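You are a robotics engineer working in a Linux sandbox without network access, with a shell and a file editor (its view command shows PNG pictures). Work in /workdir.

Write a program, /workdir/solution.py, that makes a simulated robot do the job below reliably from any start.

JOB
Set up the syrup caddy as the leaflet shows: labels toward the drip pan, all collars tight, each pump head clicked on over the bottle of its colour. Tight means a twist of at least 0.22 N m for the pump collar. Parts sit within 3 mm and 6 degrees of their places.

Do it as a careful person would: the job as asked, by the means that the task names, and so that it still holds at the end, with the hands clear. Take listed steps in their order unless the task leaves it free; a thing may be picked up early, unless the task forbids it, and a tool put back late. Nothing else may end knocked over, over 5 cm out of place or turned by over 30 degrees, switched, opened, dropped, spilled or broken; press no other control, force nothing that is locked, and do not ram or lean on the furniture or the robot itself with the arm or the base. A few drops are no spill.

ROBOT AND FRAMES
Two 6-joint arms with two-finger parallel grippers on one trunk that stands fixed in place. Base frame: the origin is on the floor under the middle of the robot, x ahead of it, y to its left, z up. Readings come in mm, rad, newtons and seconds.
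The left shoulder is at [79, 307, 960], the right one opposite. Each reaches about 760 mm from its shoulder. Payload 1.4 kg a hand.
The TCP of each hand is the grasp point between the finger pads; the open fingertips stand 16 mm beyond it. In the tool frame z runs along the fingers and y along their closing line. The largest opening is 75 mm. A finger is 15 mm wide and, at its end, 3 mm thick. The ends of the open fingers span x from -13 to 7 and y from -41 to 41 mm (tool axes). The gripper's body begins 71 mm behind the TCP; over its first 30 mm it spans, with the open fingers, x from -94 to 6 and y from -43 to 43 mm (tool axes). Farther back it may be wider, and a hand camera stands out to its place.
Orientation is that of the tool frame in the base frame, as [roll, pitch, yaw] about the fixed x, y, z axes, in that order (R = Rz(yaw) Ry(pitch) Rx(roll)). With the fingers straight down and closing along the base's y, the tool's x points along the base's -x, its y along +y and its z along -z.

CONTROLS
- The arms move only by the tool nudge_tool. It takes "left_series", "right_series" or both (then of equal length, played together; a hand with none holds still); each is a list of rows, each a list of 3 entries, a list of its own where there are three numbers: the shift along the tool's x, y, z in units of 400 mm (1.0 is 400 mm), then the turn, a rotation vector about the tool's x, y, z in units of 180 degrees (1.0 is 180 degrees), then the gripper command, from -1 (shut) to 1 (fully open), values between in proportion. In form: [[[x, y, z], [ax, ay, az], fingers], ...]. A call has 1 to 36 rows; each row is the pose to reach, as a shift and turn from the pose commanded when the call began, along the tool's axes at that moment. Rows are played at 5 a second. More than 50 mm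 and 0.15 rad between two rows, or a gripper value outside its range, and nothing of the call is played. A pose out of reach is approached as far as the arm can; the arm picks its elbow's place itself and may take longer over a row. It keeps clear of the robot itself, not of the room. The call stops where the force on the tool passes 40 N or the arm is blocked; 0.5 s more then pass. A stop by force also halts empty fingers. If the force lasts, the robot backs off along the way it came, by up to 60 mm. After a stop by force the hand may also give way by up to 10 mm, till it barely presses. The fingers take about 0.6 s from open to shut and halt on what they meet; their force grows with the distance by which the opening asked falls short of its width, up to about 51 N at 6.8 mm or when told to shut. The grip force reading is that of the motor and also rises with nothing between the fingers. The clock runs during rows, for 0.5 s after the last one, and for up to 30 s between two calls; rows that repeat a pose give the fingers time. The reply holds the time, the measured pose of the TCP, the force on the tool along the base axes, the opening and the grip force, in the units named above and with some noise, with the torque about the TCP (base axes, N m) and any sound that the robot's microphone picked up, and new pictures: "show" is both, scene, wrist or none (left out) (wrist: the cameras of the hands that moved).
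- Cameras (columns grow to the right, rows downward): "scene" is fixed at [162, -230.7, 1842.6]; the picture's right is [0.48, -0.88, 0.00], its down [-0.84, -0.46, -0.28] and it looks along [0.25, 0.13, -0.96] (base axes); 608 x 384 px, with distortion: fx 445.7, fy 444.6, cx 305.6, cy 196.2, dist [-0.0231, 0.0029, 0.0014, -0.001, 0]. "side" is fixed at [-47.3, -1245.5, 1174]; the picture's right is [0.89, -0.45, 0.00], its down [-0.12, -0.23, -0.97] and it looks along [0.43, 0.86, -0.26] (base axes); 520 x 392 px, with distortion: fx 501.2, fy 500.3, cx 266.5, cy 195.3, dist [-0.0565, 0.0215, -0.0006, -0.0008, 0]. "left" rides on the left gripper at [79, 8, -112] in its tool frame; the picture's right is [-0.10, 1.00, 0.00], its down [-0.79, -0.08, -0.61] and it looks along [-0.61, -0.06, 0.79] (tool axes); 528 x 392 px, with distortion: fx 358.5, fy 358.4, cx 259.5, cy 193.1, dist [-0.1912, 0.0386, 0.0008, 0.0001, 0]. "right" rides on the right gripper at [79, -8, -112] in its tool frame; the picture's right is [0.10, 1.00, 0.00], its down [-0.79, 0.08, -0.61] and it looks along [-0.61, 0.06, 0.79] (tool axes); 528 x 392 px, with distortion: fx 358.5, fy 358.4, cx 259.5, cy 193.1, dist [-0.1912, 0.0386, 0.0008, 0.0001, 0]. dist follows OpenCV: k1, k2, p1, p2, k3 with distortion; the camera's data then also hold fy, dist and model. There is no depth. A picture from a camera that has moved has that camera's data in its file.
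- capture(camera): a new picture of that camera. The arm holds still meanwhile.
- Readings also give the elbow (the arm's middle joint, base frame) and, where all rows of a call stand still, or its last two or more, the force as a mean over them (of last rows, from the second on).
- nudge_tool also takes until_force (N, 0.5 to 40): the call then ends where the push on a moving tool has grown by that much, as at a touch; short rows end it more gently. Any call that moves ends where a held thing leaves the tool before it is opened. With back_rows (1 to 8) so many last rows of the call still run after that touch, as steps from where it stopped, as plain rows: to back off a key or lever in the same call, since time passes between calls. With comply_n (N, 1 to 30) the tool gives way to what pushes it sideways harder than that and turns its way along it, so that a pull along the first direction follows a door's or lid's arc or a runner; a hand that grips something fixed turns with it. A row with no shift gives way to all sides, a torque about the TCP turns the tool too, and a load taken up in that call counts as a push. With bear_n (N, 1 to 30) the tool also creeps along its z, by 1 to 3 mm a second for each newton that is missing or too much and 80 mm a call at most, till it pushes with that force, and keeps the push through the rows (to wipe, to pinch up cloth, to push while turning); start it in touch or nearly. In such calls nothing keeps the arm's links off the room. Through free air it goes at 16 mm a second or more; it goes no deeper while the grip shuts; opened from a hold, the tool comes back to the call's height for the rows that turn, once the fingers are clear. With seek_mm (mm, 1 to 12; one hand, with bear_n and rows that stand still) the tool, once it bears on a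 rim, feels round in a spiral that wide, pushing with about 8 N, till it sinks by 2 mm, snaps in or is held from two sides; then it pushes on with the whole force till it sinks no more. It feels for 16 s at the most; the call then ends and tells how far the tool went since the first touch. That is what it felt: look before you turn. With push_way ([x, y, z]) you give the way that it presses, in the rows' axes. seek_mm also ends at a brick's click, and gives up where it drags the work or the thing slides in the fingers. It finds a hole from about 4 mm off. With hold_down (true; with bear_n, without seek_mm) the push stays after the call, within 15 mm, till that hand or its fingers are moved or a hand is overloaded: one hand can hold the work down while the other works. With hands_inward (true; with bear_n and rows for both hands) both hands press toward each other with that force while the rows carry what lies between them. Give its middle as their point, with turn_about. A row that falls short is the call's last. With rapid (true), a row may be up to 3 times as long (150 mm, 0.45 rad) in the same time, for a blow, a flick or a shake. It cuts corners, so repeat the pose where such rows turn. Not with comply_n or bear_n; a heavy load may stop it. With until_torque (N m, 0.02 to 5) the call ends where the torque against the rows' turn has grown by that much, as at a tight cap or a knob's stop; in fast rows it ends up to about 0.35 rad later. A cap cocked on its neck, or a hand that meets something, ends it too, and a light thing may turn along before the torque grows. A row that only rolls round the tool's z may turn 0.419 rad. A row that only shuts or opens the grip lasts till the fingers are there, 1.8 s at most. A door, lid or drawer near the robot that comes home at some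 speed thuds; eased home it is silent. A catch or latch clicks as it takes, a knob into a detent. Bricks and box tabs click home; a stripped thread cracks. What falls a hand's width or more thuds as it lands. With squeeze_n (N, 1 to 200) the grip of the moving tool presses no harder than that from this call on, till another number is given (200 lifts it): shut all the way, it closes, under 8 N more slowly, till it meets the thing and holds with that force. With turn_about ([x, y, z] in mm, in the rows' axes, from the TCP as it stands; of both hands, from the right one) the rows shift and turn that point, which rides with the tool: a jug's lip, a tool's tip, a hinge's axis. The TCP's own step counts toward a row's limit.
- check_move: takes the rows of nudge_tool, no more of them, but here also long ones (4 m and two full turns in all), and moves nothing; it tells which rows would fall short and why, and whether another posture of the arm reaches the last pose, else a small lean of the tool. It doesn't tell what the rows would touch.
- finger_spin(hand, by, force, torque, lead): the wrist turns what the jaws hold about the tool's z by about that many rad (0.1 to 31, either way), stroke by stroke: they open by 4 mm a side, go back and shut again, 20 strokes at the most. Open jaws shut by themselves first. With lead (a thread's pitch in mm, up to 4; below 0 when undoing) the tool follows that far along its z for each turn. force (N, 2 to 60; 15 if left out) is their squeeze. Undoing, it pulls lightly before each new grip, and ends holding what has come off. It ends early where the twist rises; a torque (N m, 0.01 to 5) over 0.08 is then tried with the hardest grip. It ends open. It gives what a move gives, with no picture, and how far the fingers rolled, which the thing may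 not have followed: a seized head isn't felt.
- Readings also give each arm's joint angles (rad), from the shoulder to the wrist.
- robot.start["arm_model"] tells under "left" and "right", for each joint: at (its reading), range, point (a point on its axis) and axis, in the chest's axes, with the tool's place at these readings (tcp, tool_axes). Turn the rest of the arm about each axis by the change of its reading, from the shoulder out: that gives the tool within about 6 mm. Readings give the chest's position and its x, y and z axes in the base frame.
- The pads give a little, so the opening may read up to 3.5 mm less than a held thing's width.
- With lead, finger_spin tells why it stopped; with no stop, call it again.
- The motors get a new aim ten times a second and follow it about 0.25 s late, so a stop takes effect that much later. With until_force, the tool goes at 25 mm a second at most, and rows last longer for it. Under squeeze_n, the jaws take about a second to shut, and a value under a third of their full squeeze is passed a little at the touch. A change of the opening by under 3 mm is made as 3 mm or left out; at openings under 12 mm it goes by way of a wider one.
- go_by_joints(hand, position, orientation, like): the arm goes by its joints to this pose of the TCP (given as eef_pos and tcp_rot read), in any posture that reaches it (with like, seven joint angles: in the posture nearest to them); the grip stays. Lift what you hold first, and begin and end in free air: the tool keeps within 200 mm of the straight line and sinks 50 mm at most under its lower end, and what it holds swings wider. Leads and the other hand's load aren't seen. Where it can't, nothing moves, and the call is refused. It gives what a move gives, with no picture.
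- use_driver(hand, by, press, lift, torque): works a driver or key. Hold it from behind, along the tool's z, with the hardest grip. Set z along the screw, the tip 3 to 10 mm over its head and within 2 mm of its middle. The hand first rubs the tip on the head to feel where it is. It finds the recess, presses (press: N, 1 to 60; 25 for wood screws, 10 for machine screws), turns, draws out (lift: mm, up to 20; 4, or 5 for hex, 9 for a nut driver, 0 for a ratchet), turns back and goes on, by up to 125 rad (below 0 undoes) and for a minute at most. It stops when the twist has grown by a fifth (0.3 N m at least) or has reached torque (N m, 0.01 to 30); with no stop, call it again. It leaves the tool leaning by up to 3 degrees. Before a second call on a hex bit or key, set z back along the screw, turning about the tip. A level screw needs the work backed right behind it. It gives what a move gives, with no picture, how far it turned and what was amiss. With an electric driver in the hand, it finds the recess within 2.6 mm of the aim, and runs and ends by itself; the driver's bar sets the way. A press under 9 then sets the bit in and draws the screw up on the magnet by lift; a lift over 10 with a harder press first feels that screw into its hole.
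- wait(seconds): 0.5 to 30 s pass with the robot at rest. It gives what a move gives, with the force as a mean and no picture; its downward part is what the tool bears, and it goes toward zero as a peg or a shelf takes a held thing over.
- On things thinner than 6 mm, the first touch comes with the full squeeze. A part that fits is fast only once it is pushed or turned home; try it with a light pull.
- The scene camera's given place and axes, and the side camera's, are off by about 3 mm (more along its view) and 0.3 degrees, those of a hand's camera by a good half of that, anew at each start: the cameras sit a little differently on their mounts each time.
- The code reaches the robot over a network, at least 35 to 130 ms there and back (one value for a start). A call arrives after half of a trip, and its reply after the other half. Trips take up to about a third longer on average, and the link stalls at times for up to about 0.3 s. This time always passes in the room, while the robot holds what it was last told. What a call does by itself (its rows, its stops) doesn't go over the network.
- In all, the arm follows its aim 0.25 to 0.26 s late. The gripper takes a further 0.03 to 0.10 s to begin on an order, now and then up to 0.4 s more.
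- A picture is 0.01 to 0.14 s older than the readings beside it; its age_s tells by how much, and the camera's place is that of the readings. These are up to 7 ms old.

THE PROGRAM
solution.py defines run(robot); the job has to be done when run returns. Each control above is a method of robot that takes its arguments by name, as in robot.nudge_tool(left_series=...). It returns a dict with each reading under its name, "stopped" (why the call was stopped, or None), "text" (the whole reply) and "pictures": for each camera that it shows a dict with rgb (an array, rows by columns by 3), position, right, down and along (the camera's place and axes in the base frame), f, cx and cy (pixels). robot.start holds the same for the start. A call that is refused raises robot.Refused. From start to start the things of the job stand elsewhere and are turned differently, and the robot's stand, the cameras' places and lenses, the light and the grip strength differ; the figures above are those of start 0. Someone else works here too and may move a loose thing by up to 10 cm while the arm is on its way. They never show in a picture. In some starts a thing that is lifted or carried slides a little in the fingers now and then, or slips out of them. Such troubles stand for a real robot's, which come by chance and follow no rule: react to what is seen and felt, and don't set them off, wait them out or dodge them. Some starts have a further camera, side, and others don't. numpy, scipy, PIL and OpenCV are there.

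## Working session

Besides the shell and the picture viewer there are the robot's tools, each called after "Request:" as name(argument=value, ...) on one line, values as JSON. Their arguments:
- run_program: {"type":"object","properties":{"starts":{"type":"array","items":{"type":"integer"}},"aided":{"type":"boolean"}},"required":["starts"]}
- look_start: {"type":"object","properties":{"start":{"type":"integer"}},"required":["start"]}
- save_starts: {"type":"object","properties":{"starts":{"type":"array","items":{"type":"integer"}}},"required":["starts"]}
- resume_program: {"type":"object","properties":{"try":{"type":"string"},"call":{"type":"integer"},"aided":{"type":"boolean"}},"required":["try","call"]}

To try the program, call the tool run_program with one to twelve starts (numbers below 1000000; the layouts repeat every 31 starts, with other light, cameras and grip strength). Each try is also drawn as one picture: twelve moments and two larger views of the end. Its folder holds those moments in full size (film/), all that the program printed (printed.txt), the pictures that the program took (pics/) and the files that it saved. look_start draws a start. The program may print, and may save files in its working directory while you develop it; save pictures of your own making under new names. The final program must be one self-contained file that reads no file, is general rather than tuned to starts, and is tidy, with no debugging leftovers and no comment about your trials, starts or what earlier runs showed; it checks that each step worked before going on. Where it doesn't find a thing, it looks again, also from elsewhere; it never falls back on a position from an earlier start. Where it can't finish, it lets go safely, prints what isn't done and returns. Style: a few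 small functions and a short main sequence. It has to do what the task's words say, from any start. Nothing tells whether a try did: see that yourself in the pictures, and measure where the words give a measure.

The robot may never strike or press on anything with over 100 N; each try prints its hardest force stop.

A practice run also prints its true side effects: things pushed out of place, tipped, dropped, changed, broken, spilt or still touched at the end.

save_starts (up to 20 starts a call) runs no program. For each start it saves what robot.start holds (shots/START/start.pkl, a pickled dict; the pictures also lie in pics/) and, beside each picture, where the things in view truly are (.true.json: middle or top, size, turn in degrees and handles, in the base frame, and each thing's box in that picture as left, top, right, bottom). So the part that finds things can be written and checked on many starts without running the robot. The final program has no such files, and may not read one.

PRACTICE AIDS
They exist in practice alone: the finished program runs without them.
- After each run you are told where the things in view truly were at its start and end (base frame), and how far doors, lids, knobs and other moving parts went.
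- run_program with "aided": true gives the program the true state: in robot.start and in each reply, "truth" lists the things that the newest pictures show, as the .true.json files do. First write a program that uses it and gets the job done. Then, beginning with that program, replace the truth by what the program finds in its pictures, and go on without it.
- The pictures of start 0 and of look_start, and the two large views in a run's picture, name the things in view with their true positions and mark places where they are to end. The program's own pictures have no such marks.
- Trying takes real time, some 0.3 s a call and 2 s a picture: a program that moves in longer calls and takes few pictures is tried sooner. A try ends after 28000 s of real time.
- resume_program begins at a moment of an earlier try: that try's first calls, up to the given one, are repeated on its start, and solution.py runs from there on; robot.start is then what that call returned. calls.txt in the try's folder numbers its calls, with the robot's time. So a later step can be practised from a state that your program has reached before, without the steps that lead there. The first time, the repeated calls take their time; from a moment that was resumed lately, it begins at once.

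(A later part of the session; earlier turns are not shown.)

```bash
cd /workdir && cat src/40_find.py src/50_arm.py src/60_plan.py
```

```text
# ---------------------------------------------------------------- finding parts by colour and silhouette

def band(v, low, high, soft):
    return np.clip(np.minimum(v - low, high - v) / soft + 0.5, 0, 1)


def ratios(picture):
    """For each pixel the logarithms of red over green, of blue over green, and of green."""
    r, g, b = np.log(blur(picture.data["rgb"].astype(np.float32), 0.6) + 8).transpose(2, 0, 1)
    return np.dstack([r - g, b - g, g])


def balance(picture, things):
    """Takes the bare table, where enough of it shows, as the camera's white card."""
    grid = np.array([[x, y, TABLE] for x in range(345, 590, 8) for y in range(-320, 130, 8)], float)
    back = inv(picture.camera.pose())
    grid = grid[picture.shows(back, grid, around(picture, None, things))]
    if len(grid) > 120:
        v = picture.read(ratios(picture), picture.pixels(carry(back, grid)))
        picture.camera.table = np.median(v[v[:, 2] >= np.median(v[:, 2])], 0)


def paints(picture):
    """For each colour or material, how much each pixel looks like it."""
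    red, blue, light = (ratios(picture) - picture.camera.table).astype(np.float32).transpose(2, 0, 1)
    hue, deep = np.arctan2(blue, red) / DEG, np.hypot(red, blue)
    grey = band(deep, -1, 0.26, 0.1) * np.maximum(band(blue - red, 0.075, 9, 0.06), band(light, -9, -0.75, 0.3))
    return {"red": band(hue, -12, 38, 10) * band(deep, 0.17, 9, 0.15),
            "blue": band(hue, 108, 160, 10) * band(deep, 0.25, 9, 0.12),
            "yellow": band(hue, -88, -46, 10) * band(deep, 0.27, 9, 0.25),
            "caddy": band(hue, -45, 20, 10) * band(deep, 0.1, 0.6, 0.08) * band(light, -9, -0.2, 0.2),
            "rack": band(hue, -72, -38, 10) * band(deep, 0.16, 0.55, 0.1),
            "collar": grey * band(light, -9, -0.1, 0.3),
            "pan": grey * band(blur(light, 2), -9, 0.1, 0.2),
            "pump": grey * band(light, -0.6, 9, 0.3),
            "table": band(deep, -1, 0.1, 0.08) * band(light, -0.85, 9, 0.3)}


YAWS = {"caddy": range(0, 180, 6), "rack": range(0, 180, 6), "pan": range(0, 180, 6), "bottle": range(0, 90, 15),
        "lying bottle": range(0, 180, 8), "lying pump": range(0, 360, 6), "collar": (0,), "upturned collar": (0,)}


def disc(radius):
    return cv2.getStructuringElement(cv2.MORPH_ELLIPSE, (int(radius) * 2 + 1,) * 2)


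def silhouette(size, polygons):
    mask = np.zeros(size, np.uint8)
    for points in polygons:
        cv2.fillConvexPoly(mask, cv2.convexHull(np.clip(points * 16, -1e5, 1e5).astype(np.int32)), 1, shift=4)
    return mask


def evidence(picture, group, others):
    """How much each pixel looks like a group of things and like their surroundings, where nothing else shows."""
    hulls = [carry(T, hull) for shape, T in others for hull in shape.hulls]
    polygons = [picture.pixels(hull) for hull in hulls if hull[:, 2].min() > 10]
    free = picture.clear > cv2.dilate(silhouette(picture.clear.shape, polygons), np.ones((3, 3)))
    paint, table = np.max([picture.paints[t.colour or t.kind] for t in group], 0), picture.paints["table"]
    return np.where(free[..., None], np.dstack([paint, (1 - paint + table) / 2]), [0.3, 0.7]).astype(np.float32)


def match(picture, shown, shape, poses, half, cell):
    """Slides the shape's silhouettes at some poses over the table, by up to half (x, y); gives the best match."""
    eye, middle = picture.camera.pose()[:3, 3], carry(poses[0], shape.middle)
    pad = int((shape.radius + 1.5 * shape.middle[2] + 15) / cell)
    nx, ny = (int(h / cell) + pad for h in half)
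    shifts = np.stack(np.meshgrid(np.arange(-nx, nx + 1), np.arange(-ny, ny + 1), [0]), -1)[:, :, 0] * cell
    plan = sample(shown, picture.pixels(carry(inv(picture.camera.pose()), middle + shifts)))
    plan[..., 0] = cv2.morphologyEx(plan[..., 0], cv2.MORPH_CLOSE, disc(8 / cell))
    scores = []
    for T in poses:
        rays = [carry(T, hull) - eye for hull in shape.hulls]
        shadows = [eye + ray * (middle[2] - eye[2]) / np.minimum(ray[:, 2:], -1) - middle for ray in rays]
        polygons = [shadow[:, :2] / cell + pad for shadow in shadows]
        body = silhouette((2 * pad + 1,) * 2, polygons)
        halo = cv2.dilate(body, disc(9 / cell)) - body
        if shape in (SHAPES["bottle"], SHAPES["lying bottle"]):
            body &= 1 - silhouette(body.shape, polygons[1:])
        scores.append(sum(cv2.matchTemplate(plan[..., k].copy(), (m / max(m.sum(), 1)).astype(np.float32), cv2.TM_CCORR)
                          for k, m in enumerate((body, halo))) - 1)
    k, i, j = np.unravel_index(np.argmax(scores), np.shape(scores))
    return scores[k][i, j], shifted(poses[k], shifts[pad + i, pad + j])


def shows_neck(picture, T):
    """How much the neck's place of a bottle that lies at the pose T looks like white plastic."""
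    neck = np.array([[x, y, 22.6] for x in (50, 54, 58) for y in (-7, 0, 7)])
    return picture.read(picture.paints["pump"], picture.pixels(carry(inv(picture.camera.pose()) @ T, neck))).mean()


def find(picture, form, group, others, low, high):
    """Likely places (score up to 2, form, pose) of a thing and its load on the table between two corners."""
    shown, shape, back = evidence(picture, group, others), SHAPES[form], inv(picture.camera.pose())

    def turned(place):
        return [flat(*place, TABLE, yaw * DEG) for yaw in YAWS.get(form, range(0, 360, 15))]

    tile = min(20 * (picture.camera.pose()[2, 3] - TABLE) / shape.middle[2], 200)
    xs, ys = (np.linspace(a, b, int((b - a) / tile) * 2 + 3) for a, b in zip(low, high))
    half, rough, found = (xs[1] - xs[0], ys[1] - ys[0]), [], []
    for x in xs[1::2]:
        for y in ys[1::2]:
            corners = np.array([[x + i * half[0], y + j * half[1], TABLE] for i in (-1, 0, 1) for j in (-1, 0, 1)])
            if picture.shows(back, corners + UP * shape.middle[2], ()).any():
                rough.append(match(picture, shown, shape, turned((x, y)), half, 4))
    for score, T in sorted(rough, key=lambda v: -v[0])[:4]:
        score, T = match(picture, shown, shape, turned(T[:2, 3]), (15, 15), 3 if shape.radius > 100 else 1.5)
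        for T in (T, T @ quarter(2))[:1 + (form in ("caddy", "lying bottle", "collar on edge"))]:
            fitted = fit(picture, shape, back @ T, np.diag(spread(2.5, 0.2, 0.002, 0.07) ** 2), others)
            if fitted and score > 0.25:
                T = T @ twist(fitted.twist)
                no_neck = (1 - shows_neck(picture, T)) / 3 if form == "lying bottle" else 0
                found.append((score + fitted.agreement - no_neck, form, flat(*T[:2, 3], TABLE, yaw_of(T))))
    return found


def front_edge(picture):
    """Where the table begins."""
    grid = np.array([[[x, y, TABLE] for y in range(-250, 251, 10)] for x in range(390, 150, -2)], float)
    bare = picture.read(picture.paints["table"], picture.pixels(carry(inv(picture.camera.pose()), grid))).mean(1)
    return grid[np.argmax(bare < bare.min() + 0.25), 0, 0] - 8


# ---------------------------------------------------------------- the bottles' labels

LABEL = np.array([[x, -22.8, z] for x in (-13, 13) for z in range(48, 75, 3)]
                 + [[x, -22.8, 50] for x in (-10, -7, 7, 10)], float)
BESIDE_LABEL = np.array([[x, -22.8, z] for x in (-12, -6, 0, 6, 12) for z in (36, 94)], float)


def facing(T):
    """How squarely a camera sees the front of a bottle that has the pose T in its frame."""
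    return unit(carry(T, LABEL.mean(0))) @ T[:3, 1]


def read_faces(picture, bottle, things):
    """Adds up, for each face of a bottle, the evidence that it bears the label."""
    others = around(picture, bottle, things)
    for k in range(4):
        T = inv(picture.camera.pose()) @ bottle.pose() @ quarter(k)
        if facing(T) > 0.25:
            on, beside = (picture.read(picture.paints[bottle.colour], picture.pixels(carry(T, points)))
                          [picture.shows(T, points, others)] for points in (LABEL, BESIDE_LABEL))
            if len(on) > 8 and len(beside) > 3:
                bottle.faces[k] += facing(T) * (beside.mean() - 2 * on.mean())


def label_candidates(bottle):
    """The faces that may bear the label."""
    best = bottle.faces.max()
    return [k for k in range(4) if bottle.faces[k] > max(best - 0.4, -0.2) or bottle.faces[k] == best]


# ---------------------------------------------------------------- an arm

TIP = np.array([1.0, 0.0, 16.0])
STIFFNESS = np.array([80, 80, 80, 10, 10, 10]) * 1000.0
FRICTION = np.array([4.5, 13, 9.5, 7, 7.5, 6]) / 1000
BACKLASH = np.array([3.6, 0.8, 0.3, 0.2, 1.3, 1.2]) / 1000
WOBBLE = np.array([1.5, 1.2, 1.2, 2, 2, 2]) / 1000
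WEIGHT = {"bottle": 2.2, "pan": 0.8}


class Failed(Exception):
    """A step did not work."""


class Stopped(Failed):
    """The robot stopped a move before its end."""


class Arm:
    """Moves one arm by true poses: the readings are corrected by the estimated errors of its joints."""

    lost = False

    def __init__(self, robot, side, belief):
        self.robot, self.side, self.s, self.belief = robot, side, SIDES[side], belief
        self.foot = Frame(belief, flat(60, 300 * self.s, 920), spread(3, 3, 0.007, 0.004))
        self.zero = belief.slot([0.012, 0.012, 0.012, 0.05, 0.04, 0.05])
        self.wobble = belief.slot(WOBBLE)
        self.q, self.play, self.bias, self.friction = None, np.zeros(6), np.zeros(6), FRICTION
        self.grip, self.held, self.heard = 1.0, None, ""
        self.note(robot.start)
        self.command = self.reading
        mount = inv(self.reading) @ camera_pose(robot.start["pictures"][side])
        self.camera = Frame(belief, mount, spread(1.5, 3, 0.0025, 0.0025), self)

    def note(self, reply):
        self.opening, self.moment = reply[f"{self.side}_width"], reply[f"{self.side}_moment"]
        self.heard += "".join(line for line in reply.get("text", "").splitlines() if line.startswith("heard"))
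        turn = Rotation.from_euler("xyz", reply[f"{self.side}_tcp_rot"]).as_matrix()
        self.reading, self.joints = pose(turn, reply[f"{self.side}_eef_pos"]), reply[f"{self.side}_joint angles"]
        q = inverse(self.s, self.reading)
        if self.q is not None:
            self.play = np.clip(self.play - (q - self.q), -BACKLASH, BACKLASH)
            moved = np.abs(q - self.q).max()
            self.belief.fade(self.wobble, WOBBLE, np.exp(-moved / 0.3 - 0.15 * min(moved / 0.005, 1)))
        self.q = q

    def error(self, q):
        """What the joints' true angles have over their readings."""
        sag = [0, 0.003 * (0.6 + np.sin(q[1])), 0.005, 0, 0, 0]
        return self.belief.x[self.zero] + self.belief.x[self.wobble] + sag

    def mounting(self):
        return self.foot.pose() @ inv(self.foot.guess)

    def pose(self):
        return self.mounting() @ forward(self.s, self.q + self.play + self.error(self.q))[0]

    def jacobian(self):
        J, screws = self.foot.jacobian(), forward(self.s, self.q + self.error(self.q))[1]
        J[:, self.zero] = J[:, self.wobble] = screws
        return J

    def angles(self, T):
        """The readings that the joints have at a true pose."""
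        q = inverse(self.s, inv(self.mounting()) @ T)
        return q - self.error(q)

    def slack(self, T):
        """How far the joints stay from their limits at a true pose."""
        q = inverse(self.s, T) - self.belief.x[self.zero]
        return min((q - LOW).min(), (HIGH - q).min())

    def picture(self):
        data = self.robot.capture(camera=self.side)["pictures"][self.side]
        return Picture(data, self.camera, self.opening)

    def send(self, poses, **options):
        """Plays commanded poses, as the robot reckons them."""
        path = [self.command]
        for T in poses:
            path += between(path[-1], T, 48, 0.145)
        for k in range(1, len(path), 36):
            steps = [untwist(inv(self.command) @ T) for T in path[k:k + 36]]
            rows = [[list(d[:3] / 400), list(d[3:] / np.pi), float(self.grip)] for d in steps]
            reply = self.robot.nudge_tool(**{f"{self.side}_series": rows}, **options)
            self.note(reply)
            self.command = path[k:k + 36][-1]
            if reply["stopped"] or "out of reach" in reply["text"]:
                self.resume()
                raise Stopped(reply["stopped"] or "the pose is out of reach")

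    def resume(self):
        """Commands the pose that the arm has reached."""
        self.command = forward(self.s, self.q + self.bias)[0]
        angles = Rotation.from_matrix(self.command[:3, :3]).as_euler("xyz")
        try:
            self.note(self.robot.go_by_joints(hand=self.side, position=list(self.command[:3, 3]),
                                              orientation=list(angles), like=list(self.joints)))
        except self.robot.Refused:
            self.command = self.reading

    def spring(self, q, force):
        """The joint offsets that make the finger tips bear their load and press with a force (N, base axes)."""
        T, screws = forward(self.s, q + self.error(q))
        force = force + UP * (WEIGHT.get(self.held.kind, 0) if self.held else 0)
        return screws.T @ np.r_[force, np.cross(carry(T, TIP), force)] / STIFFNESS

    def follow(self, path, forces=(0, 0, 0), **options):
        """Goes along true poses, each joint led by its friction; gives the joints' shortfall and last ways."""
        rows, way, last = [], np.zeros(6), self.q + self.play
        for T, force in zip(path, np.broadcast_to(forces, (len(path), 3))):
            q = self.angles(T)
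            way, last = np.clip(way + (q - last) / 0.0008, -1, 1), q
            motor = q + BACKLASH * way - self.play * (1 - np.abs(way))
            rows.append(forward(self.s, motor + self.bias + self.friction * way + self.spring(q, force))[0])
        self.send(rows + rows[-1:], **options)
        return motor - self.q, way

    def line(self, stops, step):
        """Poses from here through the stops, slowing down toward the end."""
        path = [self.pose()]
        for T in stops:
            path += between(path[-1], T, step, min(step / 200, 0.13))
        rest = untwist(inv(path[-1]) @ path[-2])
        if norm(rest[:3]) + 200 * norm(rest[3:]) > 6:
            path[-1:-1] = [path[-1] @ twist(rest * share) for share in (0.4, 0.1)]
        return path[1:]

    def glide(self, stops, step=30.0):
        """Goes through free air, and learns from it how the joints trail their commands."""
        start = self.q
        short, way = self.follow(self.line(stops, step))
        if np.abs(short).max() > 0.1:
            self.resume()
            raise Stopped("the arm fell short")
        gain = 0.4 + 0.5 * min(np.abs(self.q - start).max() / 0.3, 1)
        self.bias = np.clip(self.bias + gain * short * np.abs(way), -0.04, 0.04)
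        self.friction = np.clip(self.friction + (0.9 - gain) / 4 * short * way, 0.5 * FRICTION, 1.8 * FRICTION)

    def miss(self, T, point=TIP):
        return carry(T, point) - carry(self.pose(), point)

    def settle(self, T, point=TIP, within=1.0, tries=3):
        """Brings a point of the tool's frame to where it is at the pose T."""
        for _ in range(tries):
            if norm(self.miss(T, point) * [1, 1, 0.5]) < within:
                break
            self.glide([T], 8)

    def press(self, T, force, rows=4):
        """Builds up a force at the finger tips while they stay at a pose."""
        self.follow([T] * rows, np.outer(np.linspace(0.4, 1, rows), force))

    def bear(self, T, force):
        """Raises the push at a pose to a force; leading the joints by most of it keeps it straight down."""
        ramp = np.minimum(force + np.arange(-7, 5), force)
        self.follow([T] * len(ramp), np.outer(ramp, -0.6 * UP), bear_n=force, push_way=list(-self.command[2, :3]))

    def relax(self):
        """Takes the push off what the hand touches."""
        self.follow([self.pose()])

    def fingers(self, opening, **options):
        self.grip = min(opening / 37.5 - 1, 1)
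        self.send([self.command] * 2, **options)


# ---------------------------------------------------------------- planning

FINGER_BALLS = np.array([[4, 1.5, 14, 2], [-2, 1.5, 14, 2], [3, 3, 2, 3], [-13, 3, 2, 3], [2, 4, -10, 4],
                         [-23, 4, -10, 4], [-1, 7, -25, 7], [-33, 7, -25, 7], [-4, 10, -42, 10], [-24, 10, -42, 10],
                         [-46, 10, -42, 10], [-6, 12, -58, 12], [-30, 12, -58, 12], [-60, 12, -60, 12],
                         [-84, 12, -66, 12]], float)
HAND_BALLS = np.array([[x, y, -84, 16] for x in (-10, -44, -78) for y in (-32, 0, 32)]
                      + [[-44, 0, z, 42] for z in (-120, -160, -200, -240)]
                      + [[79, 0, -112, 25], [45, 0, -112, 12], [15, 0, -112, 12]], float)
TIP_HEIGHT = {"pan": 11, "bottle": 68, "pump": 107, "collar": 4.5, "head": 11}
GRIP_WIDTH = {"pan": 40, "bottle": 46, "pump": 14, "collar": 35.5, "head": 27, "caddy": 31}
GRIP_ROOM = {"pan": 16, "bottle": 20, "pump": 18, "collar": 16, "head": 16}
TURNS = {"pan": 2, "bottle": 1, "pump": 24, "collar": 24, "head": 1}
MOST_TILT = {"pan": 36, "bottle": 36, "pump": 51, "collar": 31, "head": 16}
WAY_IN = {"pan": 20, "bottle": 38, "pump": 108, "collar": 48, "head": 22}
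DIP = 8 * DEG


def hand_balls(opening):
    """Balls (x, y, z, radius) that fill the hand, in the tool's frame."""
    finger = FINGER_BALLS + [0, opening / 2, 0, 0]
    return np.vstack([finger, finger * [1, -1, 1, 1], HAND_BALLS])


def load_balls(thing, T):
    """Balls that fill a thing which has the pose T in the tool's frame."""
    balls = []
    for x, y, z0, z1, a, b, _, _ in thing.shape.solids:
        r = min(a, b, (z1 - z0) / 2, 8)
        spans = [np.linspace(m - h + r, m + h - r, int((h - r) / 8 + 1.8)) for m, h in
                 ((x, a), (y, b), ((z0 + z1) / 2, (z1 - z0) / 2))]
        grid = np.stack(np.meshgrid(*spans), -1).reshape(-1, 3)
        balls.append(np.c_[carry(T, grid), np.full(len(grid), r)])
    return np.vstack(balls)


def clearance(obstacles, poses, balls, most=40.0):
    """For each tool pose, the least gap between the balls and the obstacles (shape, pose)."""
    points = np.stack([carry(T, balls[:, :3]) for T in poses])
    gaps = np.full(points.shape[:2], most)
    radii = np.broadcast_to(balls[:, 3], gaps.shape)
    for shape, T in obstacles:
        local = carry(inv(T), points)
        near = norm(local - shape.middle, axis=-1) < shape.radius + radii + most
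        if near.any():
            gaps[near] = np.minimum(gaps[near], shape.distance(local[near]) - radii[near])
    return gaps.min(1)


def by_tip(place, yaw, tilt):
    """The tool pose that has the finger tips at a place."""
    return pointing(place, yaw, tilt) @ pose(None, -TIP)


def backed_off(T, by):
    """The tool pose drawn back and up."""
    return shifted(T, by * unit(0.4 * UP - T[:3, 2]))


def grasps(kind):
    """The tool poses, in a part's frame, in which it can be held."""
    yaws = {"bottle": (0, 90, 180, 270), "head": (90, 270, 60, 120, 240, 300)}.get(kind, (0,))
    shifts = (0, -20, 20, -40, 40) if kind == "pan" else (0,)
    return [by_tip((x, 0, TIP_HEIGHT[kind]), yaw * DEG, tilt * DEG)
            for tilt in range(0, 55, 5) for yaw in yaws for x in shifts]


def turning_grasps(height, tilts, spins=(0,)):
    """Grasps that reach a little past the axis of a part on its side; they lean either way about the closing line."""
    return [flat(yaw=-spin * DEG) @ by_tip((2, 0, height), np.pi * (tilt < 0), tilt * DEG)
            for tilt in tilts for spin in spins]


TURNING = {"bottle": turning_grasps(64, (40, 50, 60, 70, 90, 110, 125, -40, -50, -60, -70, -90, -110, -125)),
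           "pump": turning_grasps(109, (45, 55, 65, 75)) + turning_grasps(82, (100, 120, -50, -65, -85, -105)),
           "collar": turning_grasps(7.75, (48, 70, 90, 115, 142, 165, -38, -65, -90, -110, -132)),
           "head": turning_grasps(6, (-38, -60, -83, -105, -124, -160, 85, 110, 134, 165), (14, 166))}
GRASPS = {kind: grasps(kind) for kind in TIP_HEIGHT} | {form: TURNING[TOPPLED[form][0]] for form in TOPPLED}


def tilt_of(T):
    """How far a tool pose leans from straight down."""
    return np.arccos(min(-T[2, 2], 1))


def awkwardness(place, grasp):
    """A cost for steep leans and for grips off the middle."""
    return (tilt_of(place @ grasp) - 0.2) ** 2 * 2 + norm(carry(grasp, TIP)[:2]) / 40


def strain(arm, poses):
    """A cost that grows toward the ends of the arm's reach."""
    least = min(arm.slack(T) for T in poses)
    return 0.25 / least if least > 0.1 else np.inf


def stance(arm, thing, grasp, place, rise, obstacles, opening):
    """The cheapest way (cost, pose of the part) to hold a part at a place and draw it up by rise."""
    turns = TURNS[thing.kind]
    places = [place @ flat(yaw=2 * np.pi * k / turns) for k in range(turns)]
    costs = [strain(arm, [P @ grasp, shifted(P @ grasp, UP * rise), backed_off(P @ grasp, 55)]) for P in places]
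    best = np.inf, None
    for k in np.argsort(costs):
        if costs[k] >= best[0]:
            break
        T = places[k] @ grasp
        path = [T, shifted(T, UP * rise / 2), backed_off(T, 25), backed_off(T, 55)]
        gap = clearance(obstacles, path, hand_balls(opening)).min()
        if gap > 0.5 and costs[k] + 4 / (gap + 1) < best[0]:
            best = costs[k] + 4 / (gap + 1), places[k]
    return best
```

```bash
cd /workdir && cat src/70_cell.py src/75_moves.py
```

```text
# ---------------------------------------------------------------- the robot at the table

TABLE_TOP = Shape([box(600, 0, TABLE - 100, TABLE, 500, 900)])
BODY = Shape([box(40, 0, 700, 856, 130, 433), box(-20, 0, 800, 2000, 43, 43, 43)]
             + [box(60, y, 800, 1250, 58, 58, 58) for y in (-300, 300)])
LEAFLETS = Shape([box(10, 0, 0, 290, 10, 700), box(-20, 0, 240, 290, 40, 700)])
RACK_HOLES = [flat(x, 0, 12) for x in (-60, 0, 60)]
SLIDE = np.diag(np.square([6, 0.3, 6, 0.01, 0.2, 0.01]))
TABLE_DEPTH, TABLE_WIDTH = 380, 645
FOUND = {"caddy": 0.95, "rack": 0.85, "pan": 0.95, "bottle": 0.75, "pump": 1.0, "collar": 1.15, "head": 0.85}


class Cell:
    """The two arms and what is known of the parts."""

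    def __init__(self, robot):
        self.robot, self.belief = robot, Belief()
        self.arms, self.active = [Arm(robot, side, self.belief) for side in SIDES], None
        self.camera = Frame(self.belief, camera_pose(robot.start["pictures"]["scene"]), spread(4, 5, 0.007, 0.007))
        self.caddy, self.rack, self.pan = (Thing(self.belief, kind) for kind in ("caddy", "rack", "pan"))
        self.bottles, self.heads = ([Thing(self.belief, kind, c) for c in POCKETS] for kind in ("bottle", "head"))
        self.collars, self.pumps = ([Thing(self.belief, kind) for _ in POCKETS] for kind in ("collar", "pump"))
        self.parts = [self.caddy, self.rack, self.pan, *self.bottles, *self.heads, *self.collars, *self.pumps]
        for pump, hole in zip(self.pumps, RACK_HOLES):
            pump.put(hole, spread(1.5, 1, 0.02, 0), self.rack)
        self.low, self.high, self.sides = np.array([150.0, -600.0]), np.array([750.0, 600.0]), None

    @property
    def things(self):
        return [t for t in self.parts if not t.lost]

    def obstacles(self, *without):
        return [(t.shape, t.pose()) for t in self.things if t not in without] + [
            (LEAFLETS, pose(rot([0, 0.25, 0]), (self.high[0], 0, TABLE))), (BODY, np.eye(4)),
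            (TABLE_TOP, np.eye(4))]

    def room(self, points, obstacles):
        """How far a cloud of points stays from obstacles and from the table's front and back."""
        gaps = [points[..., 0] - self.low[0] + 8, self.high[0] - points[..., 0] + 10]
        return np.min(gaps + [shape.distance(carry(inv(T), points)) for shape, T in obstacles], (0, -1))

    def overview(self):
        """A picture of the whole table, with the arms out of the way."""
        self.retire()
        picture = Picture(self.robot.capture(camera="scene")["pictures"]["scene"], self.camera)
        balance(picture, self.things)
        return picture

    def spot(self, picture, thing, forms, near=None):
        """Seeks a part on the table in some forms, near a place or anywhere, and takes it to be where it shows."""
        low, high = (self.low, self.high) if near is None else np.clip([near - 125, near + 125], self.low, self.high)
        others = [t for t in self.things if not t.rests_on(thing)]
        standing = [(t.shape, t.pose()) for t in others]
        group = [t for t in self.parts if t.rests_on(thing)]
        found = [v for form in forms for v in find(picture, form, group, around(picture, thing, others), low, high)
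                 if v[0] > FOUND[thing.kind] and self.room(carry(v[2], SHAPES[form].footprint), standing) > -5]
        _, form, T = max(found, key=lambda v: v[0], default=(0, None, None))
        if form and (thing.lost or form != thing.form or norm(T[:2, 3] - thing.pose()[:2, 3]) > 4):
            thing.put(T, spread(12, 0.3, 0.002, 0.1))
            thing.form, thing.faces = form, np.zeros(4)
            self.belief.update(thing.relative(picture.camera)[1], np.diag([0.16, 0.16, 0, 0, 0, 100]), np.zeros(6))
            thing.agreement = measure(picture, thing, self.things)

    def look(self, arm):
        """Takes a hand picture, measures everything in it and seeks what is no longer in its place."""
        picture = arm.picture()
        for thing in self.things:
            grip = adjoint(inv(thing.local()))
            thing.agreement = measure(picture, thing, self.things, grip @ SLIDE @ grip.T if thing is arm.held else None)
        balance(picture, self.things)
        for thing in self.things:
            if thing.parent is None and thing not in (self.caddy, self.rack) and (thing.agreement or 1) < 0.43:
                self.spot(picture, thing, [thing.form], thing.pose()[:2, 3])
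        for bottle in self.bottles:
            if not bottle.lost and not bottle.toppled and (bottle.agreement or 0) > 0.4:
                read_faces(picture, bottle, self.things)
        return picture

    def travel(self, arm, goal, opening=None):
        if self.active is not arm:
            self.retire()
        self.active = arm
        if opening is not None and abs(opening - arm.opening) > 2:
            arm.fingers(opening)
        arm.glide(route(arm, goal, self.obstacles(arm.held)), 25 if arm.held else 40)

    def park(self, arm):
        aside = pointing((210, 495 * arm.s, 1010), 52 * DEG * arm.s, 0.2)
        arm.glide(route(arm, aside, self.obstacles(arm.held)), 25 if arm.held else 45)

    def retire(self):
        if self.active:
            self.park(self.active)
        self.active = None


def waypoints(s, start, goal):
    """Poses above both ends of a way, above the joints' way between them, and before the shoulder."""
    found = [pointing((330, 230 * s, z), -0.25 * s, 0.3) for z in (960, 1030)]
    for T in (start, goal):
        inward = unit(np.r_[[60, 300 * s] - T[:2, 3], 0])
        steps = [(0, 0), (60, 0), (130, 0), (60, 80), (60, -80)]
        found += [shifted(T, UP * up + inward * back + np.cross(UP, inward) * aside)
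                  for up in (0, 40, 80, 130, 190) for back, aside in steps][1:]
    for q in np.linspace(inverse(s, start), inverse(s, goal), 4):
        found += [forward(s, q - [0, up, 0, 0, 0, 0])[0] for up in (0.15, 0.35)]
    return found


def detour(nodes, penalty):
    """The cheapest way from the first pose to the second by way of others; legs are checked as they come up."""
    places, turns = np.array([T[:3, 3] for T in nodes]), np.array([T[:3, :3].ravel() for T in nodes])
    cost = 3 + np.hypot(norm(places - places[:, None], axis=2) / 12, norm(turns - turns[:, None], axis=2) * 12)
    unchecked = np.ones(cost.shape, bool)
    for _ in range(900):
        total, before = dijkstra(cost, indices=0, return_predecessors=True)
        way = [1]
        while way[0]:
            way.insert(0, before[way[0]])
        legs = [leg for leg in zip(way, way[1:]) if unchecked[leg]]
        if total[1] > 220:
            break
        if not legs:
            return [nodes[k] for k in way[1:]]
        for i, j in legs:
            cost[i, j] += penalty(between(nodes[i], nodes[j], 12, 0.06))
            unchecked[i, j] = False
    raise Failed("there is no free way for the hand")


def route(arm, goal, obstacles):
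    """Poses through which the hand and its load get to the goal with room to spare."""
    start, balls = arm.pose(), hand_balls(arm.opening)
    if arm.held:
        balls = np.vstack([balls, load_balls(arm.held, arm.held.local())])
    ends = clearance(obstacles, [start, goal], balls)
    least = min(0.07, arm.slack(start), arm.slack(goal)) - 0.01

    def penalty(path):
        if min(arm.slack(T) for T in path[::2]) < least:
            return 1e4
        places = np.array([T[:3, 3] for T in path])
        need = np.minimum(22, np.minimum(*[gap - 2 + 0.25 * norm(places - T[:3, 3], axis=1)
                                           for gap, T in zip(ends, (start, goal))]))
        return 15 * max(0, (need - clearance(obstacles, path, balls)).max())

    if penalty(between(start, goal, 12, 0.06)) == 0:
        return [goal]
    return detour([start, goal] + [T for T in waypoints(arm.s, start, goal) if penalty([T]) < 90], penalty)


# ---------------------------------------------------------------- looking round

def viewpoints(cell, target, distance, arms):
    """Poses (cost, arm, pose) from which a hand's camera sees a target just above the fingers."""
    found, obstacles = [], cell.obstacles()
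    for arm in arms:
        ahead = np.arctan2(target[1] - 300 * arm.s, target[0] - 60)
        sight = arm.camera.guess[:3, 3] + distance * np.array([-np.sin(0.35), 0, np.cos(0.35)])
        for aside in np.arange(-120, 121, 20) * DEG:
            for tilt in np.arange(0, 61, 10) * DEG:
                T = pointing(target, ahead + aside, tilt) @ pose(None, -sight)
                cost = strain(arm, [T]) + abs(aside) / 2 + abs(tilt - 0.3) + (arm is not cell.active) / 2
                if cost < np.inf and T[2, 3] > TABLE + 150 and clearance(obstacles, [T], hand_balls(75))[0] > 25:
                    found.append((cost, arm, T))
    return sorted(found, key=lambda v: v[0])


def look_at(cell, target, distance, arms=None):
    views = viewpoints(cell, target, distance, arms or [arm for arm in cell.arms if not arm.held])
    if not views:
        raise Failed("no hand gets a view of the place")
    cell.travel(*views[0][1:], 75)
    return cell.look(views[0][1])


def look_in_seat(cell, thing, parent, T):
    """Looks whether a part that was lost over a seat is in that seat."""
    locate(cell, parent)
    if norm((parent.pose() @ T)[:2, 3] - thing.last_place) < 30:
        thing.put(T, spread(2, 2, 0.02, 0.1), parent)
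        look_at(cell, carry(thing.pose(), thing.shape.middle), 280)
        if thing.agreement is None or thing.missing:
            thing.lose()


def search_table(cell, thing):
    """Seeks a part with the scene camera, then with the hands from place to place; it may have fallen over."""
    fallen = thing.last_place is not None
    forms = [form for form in FORMS[thing.kind] if form != "pump"] if fallen else [thing.kind]
    cell.spot(cell.overview(), thing, forms)
    places = [(cell.low[0] + x, y) for y in np.linspace(cell.low[1] + 60, 420, 6) for x in (100, 280)]
    for place in [thing.last_place] * fallen + places:
        if thing.lost:
            cell.spot(look_at(cell, np.r_[place, TABLE], 340), thing, forms)
    if thing.lost:
        raise Failed(f"the {thing.name} is nowhere to be seen")
    if fallen and thing.kind in ("collar", "head"):
        cell.spot(look_at(cell, thing.pose()[:3, 3], 320), thing, forms, thing.pose()[:2, 3])


def locate(cell, thing):
    """Seeks a part that is lost: in the seats that it was last taken from or to, then on the table."""
    if thing.lost and thing.parent:
        locate(cell, thing.parent)
    for seat in thing.seats[-2:]:
        if thing.lost:
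            look_in_seat(cell, thing, *seat)
    if thing.lost:
        search_table(cell, thing)


def calibrate(cell, arm):
    """Learns the errors of an arm from views of the caddy and of the parts near the arm."""
    loose = np.array([t.pose()[:3, 3] for t in cell.things if t.parent is None and t is not cell.rack])
    nearest = loose[np.argsort(np.abs(loose[:, 1] - 300 * arm.s))[:4]].mean(0)
    for target, distance in ((cell.caddy.pose()[:3, 3], 380), (nearest, 320)):
        views = viewpoints(cell, target, distance, [arm])
        for _, _, T in views[:16:5]:
            cell.travel(arm, T, 75)
            before, picture = (cell.belief.x.copy(), cell.belief.P.copy()), arm.picture()
            for thing in sorted(cell.things, key=lambda t: norm(t.pose()[:3, 3] - target) - t.shape.radius):
                thing.agreement = measure(picture, thing, cell.things)
            if np.median([t.agreement for t in cell.things if t.agreement is not None] or 0) > 0.42:
                balance(picture, cell.things)
                break
            cell.belief.x, cell.belief.P = before


def survey(cell):
    """Finds the parts and the bounds of the table, and calibrates the arms."""
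    for arm in cell.arms:
        cell.park(arm)
    picture = cell.overview()
    cell.low[0] = front_edge(picture)
    cell.high[0] = cell.low[0] + TABLE_DEPTH
    for thing in cell.parts:
        if thing.lost and not thing.parent:
            cell.spot(picture, thing, [thing.kind])
        if thing is cell.rack and not thing.lost:
            cell.low[1] = thing.pose()[1, 3] - 30
    locate(cell, cell.caddy)
    for arm in cell.arms:
        calibrate(cell, arm)
    for thing in cell.parts:
        locate(cell, thing)
    cell.sides = cell.rack.pose()[1, 3] + np.array([10, TABLE_WIDTH])


# ---------------------------------------------------------------- choosing grips

Hold = namedtuple("Hold", "cost arm grip pose")
Move = namedtuple("Move", "cost arm grip start end final")


@contextmanager
def supposing(poses):
    """Plans as if some loose parts stood at other poses, or (None) were not there."""
    guesses = {thing: thing.guess for thing in poses}
    for thing, T in poses.items():
        thing.guess = None if T is None else T @ inv(thing.pose()) @ thing.guess
    yield
    for thing, guess in guesses.items():
        thing.guess = guess


def cheapest(options):
    return min(options, key=lambda v: v[0], default=None)


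def holds(cell, thing, place, rise, room, like=None):
    """The ways to hold a part at a place, the cheapest first; like limits them to the grips of other holds."""
    obstacles, grasps, found = cell.obstacles(thing), GRASPS[thing.form], []
    everything = [(arm, grip) for arm in cell.arms for grip in range(len(grasps))]
    for arm, grip in everything if like is None else list({(hold.arm, hold.grip): 0 for hold in like})[:40]:
        cost, turned = stance(arm, thing, grasps[grip], place, rise, obstacles, GRIP_WIDTH[thing.kind] + room)
        if turned is not None:
            found.append(Hold(cost + awkwardness(turned, grasps[grip]), arm, grip, turned))
    return sorted(found, key=lambda hold: hold.cost)


def lift_of(thing):
    return WAY_IN[thing.kind] if thing.parent else 25


def picks_of(cell, thing):
    return holds(cell, thing, thing.pose() @ thing.shape.rest, lift_of(thing), GRIP_ROOM[thing.kind])


def puts_of(cell, thing, goal):
    grasps = GRASPS[thing.kind]
    puts = holds(cell, thing, goal, WAY_IN[thing.kind], 3 if thing is cell.pan else 8)
    if thing is cell.pan:
        dipped = goal @ pose(rot([DIP, 0, 0])) @ inv(goal)
        puts = [hold for hold in puts if hold.arm.slack(dipped @ hold.pose @ grasps[hold.grip]) > 0.15]
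    excess = [tilt_of(grasps[hold.grip]) - MOST_TILT[thing.kind] * DEG for hold in puts]
    puts = [hold._replace(cost=hold.cost + (over > 0) * (4 + 20 * over)) for hold, over in zip(puts, excess)]
    return sorted(puts, key=lambda hold: hold.cost)


def pairs(picks, puts):
    return [Move(a.cost + b.cost, a.arm, a.grip, a.pose, b.pose, True)
            for a in picks for b in puts if (a.arm, a.grip) == (b.arm, b.grip)]


def free_spots(cell, thing, shape, kept=()):
    """For a few roomy places on the table, the poses in which a part can rest there, upright or as a toppled shape."""
    grid = np.array([[x, y, TABLE] for x in range(260, 541, 20) for y in np.arange(*cell.sides, 20)], float)
    alike = TURNS[thing.kind] if abs(shape.rest[2, 2]) > 0.9 else 1
    turns = [flat(yaw=yaw * DEG) for yaw in range(0, 360 // alike, 30)]
    points = np.stack([grid[:, None] + carry(T, shape.footprint) for T in turns], 1)
    room = cell.room(points, [(t.shape, t.pose()) for t in cell.things if t is not thing])
    room[points[..., 1].max(-1) > cell.sides[1]] = 0
    if kept:
        room[cell.room(points, kept) < 23] = 0
    most = room.max(1)
    cost = np.abs(grid[:, 0] - 380) + 0.5 * np.abs(grid[:, 1]) - 4 * np.minimum(most, 60) + 100 * (most < 22)
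    cost[most < 12] = np.inf
    for _ in range(14):
        k = cost.argmin()
        if cost[k] < np.inf:
            yield [shifted(T, grid[k]) @ shape.rest for T, gap in zip(turns, room[k]) if gap >= min(22, most[k] - 2)]
        cost[norm(grid - grid[k], axis=1) < 60] = np.inf


def stopover(cell, thing, puts=(), kept=()):
    """The cheapest move to a spot clear of the shapes in kept, with the cost of going on to one of the puts."""
    picks, moves = picks_of(cell, thing), []
    enough = sum(found[0].cost for found in (picks, puts) if found) + 4
    for spots in free_spots(cell, thing, thing.shape, kept):
        for spot in spots:
            onward = cheapest(pairs(holds(cell, thing, spot, 25, GRIP_ROOM[thing.kind], puts), puts))
            if onward or not puts:
                moves += [move._replace(cost=move.cost + 1 + (onward.cost if puts else 0), final=False)
                          for move in pairs(picks, holds(cell, thing, spot, 25, 14, picks))]
        if moves and cheapest(moves).cost < enough:
            break
    return cheapest(moves)


def next_move(cell, thing, goal):
    """The move of a part to its goal, or to a spot on the way where the grip is changed."""
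    picks, puts = picks_of(cell, thing), puts_of(cell, thing, goal)
    move = cheapest(pairs(picks, puts))
    if thing.kind != "pump" and picks and puts and (not move or move.cost > picks[0].cost + puts[0].cost + 3):
        move = cheapest(filter(None, (move, stopover(cell, thing, puts))))
    return move


def resting_places(cell, thing, form):
    """The poses in which a part can be left in a form, each with the height from which it is lowered."""
    if form != "pump":
        return [(spot, 25) for spots in free_spots(cell, thing, SHAPES[form]) for spot in spots]
    taken = [pump.local() for pump in cell.pumps if pump.parent is cell.rack]
    return [(cell.rack.pose() @ T, WAY_IN["pump"]) for T in RACK_HOLES if all(norm((T - P)[:3, 3]) > 20 for P in taken)]


def righting_move(cell, thing):
    """The move that turns a toppled part a quarter toward upright, or lays it so that this can be done."""
    forms = [form for form in FORMS[thing.kind] if 0.5 < SHAPES[form].rest[2, 2] - thing.shape.rest[2, 2] < 1.5]
    puts = [hold for form in forms for place, rise in resting_places(cell, thing, form)
            for hold in holds(cell, thing, place, rise, 14)]
    puts.sort(key=lambda hold: hold.cost)
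    return cheapest(pairs(picks_of(cell, thing), puts)) or puts and stopover(cell, thing, puts)


def hinders(other, thing, move):
    """Whether another part stands in the way of a move, or of the hand that makes it."""
    hand = [backed_off(T @ GRASPS[thing.form][move.grip], by) for T in (move.start, move.end) for by in (0, 55)]
    gap = SHAPES[thing.kind].distance(carry(inv(move.end) @ other.pose(), other.shape.footprint)).min()
    return gap < 23 or clearance([(other.shape, other.pose())], hand, hand_balls(60)).min() < 5
```

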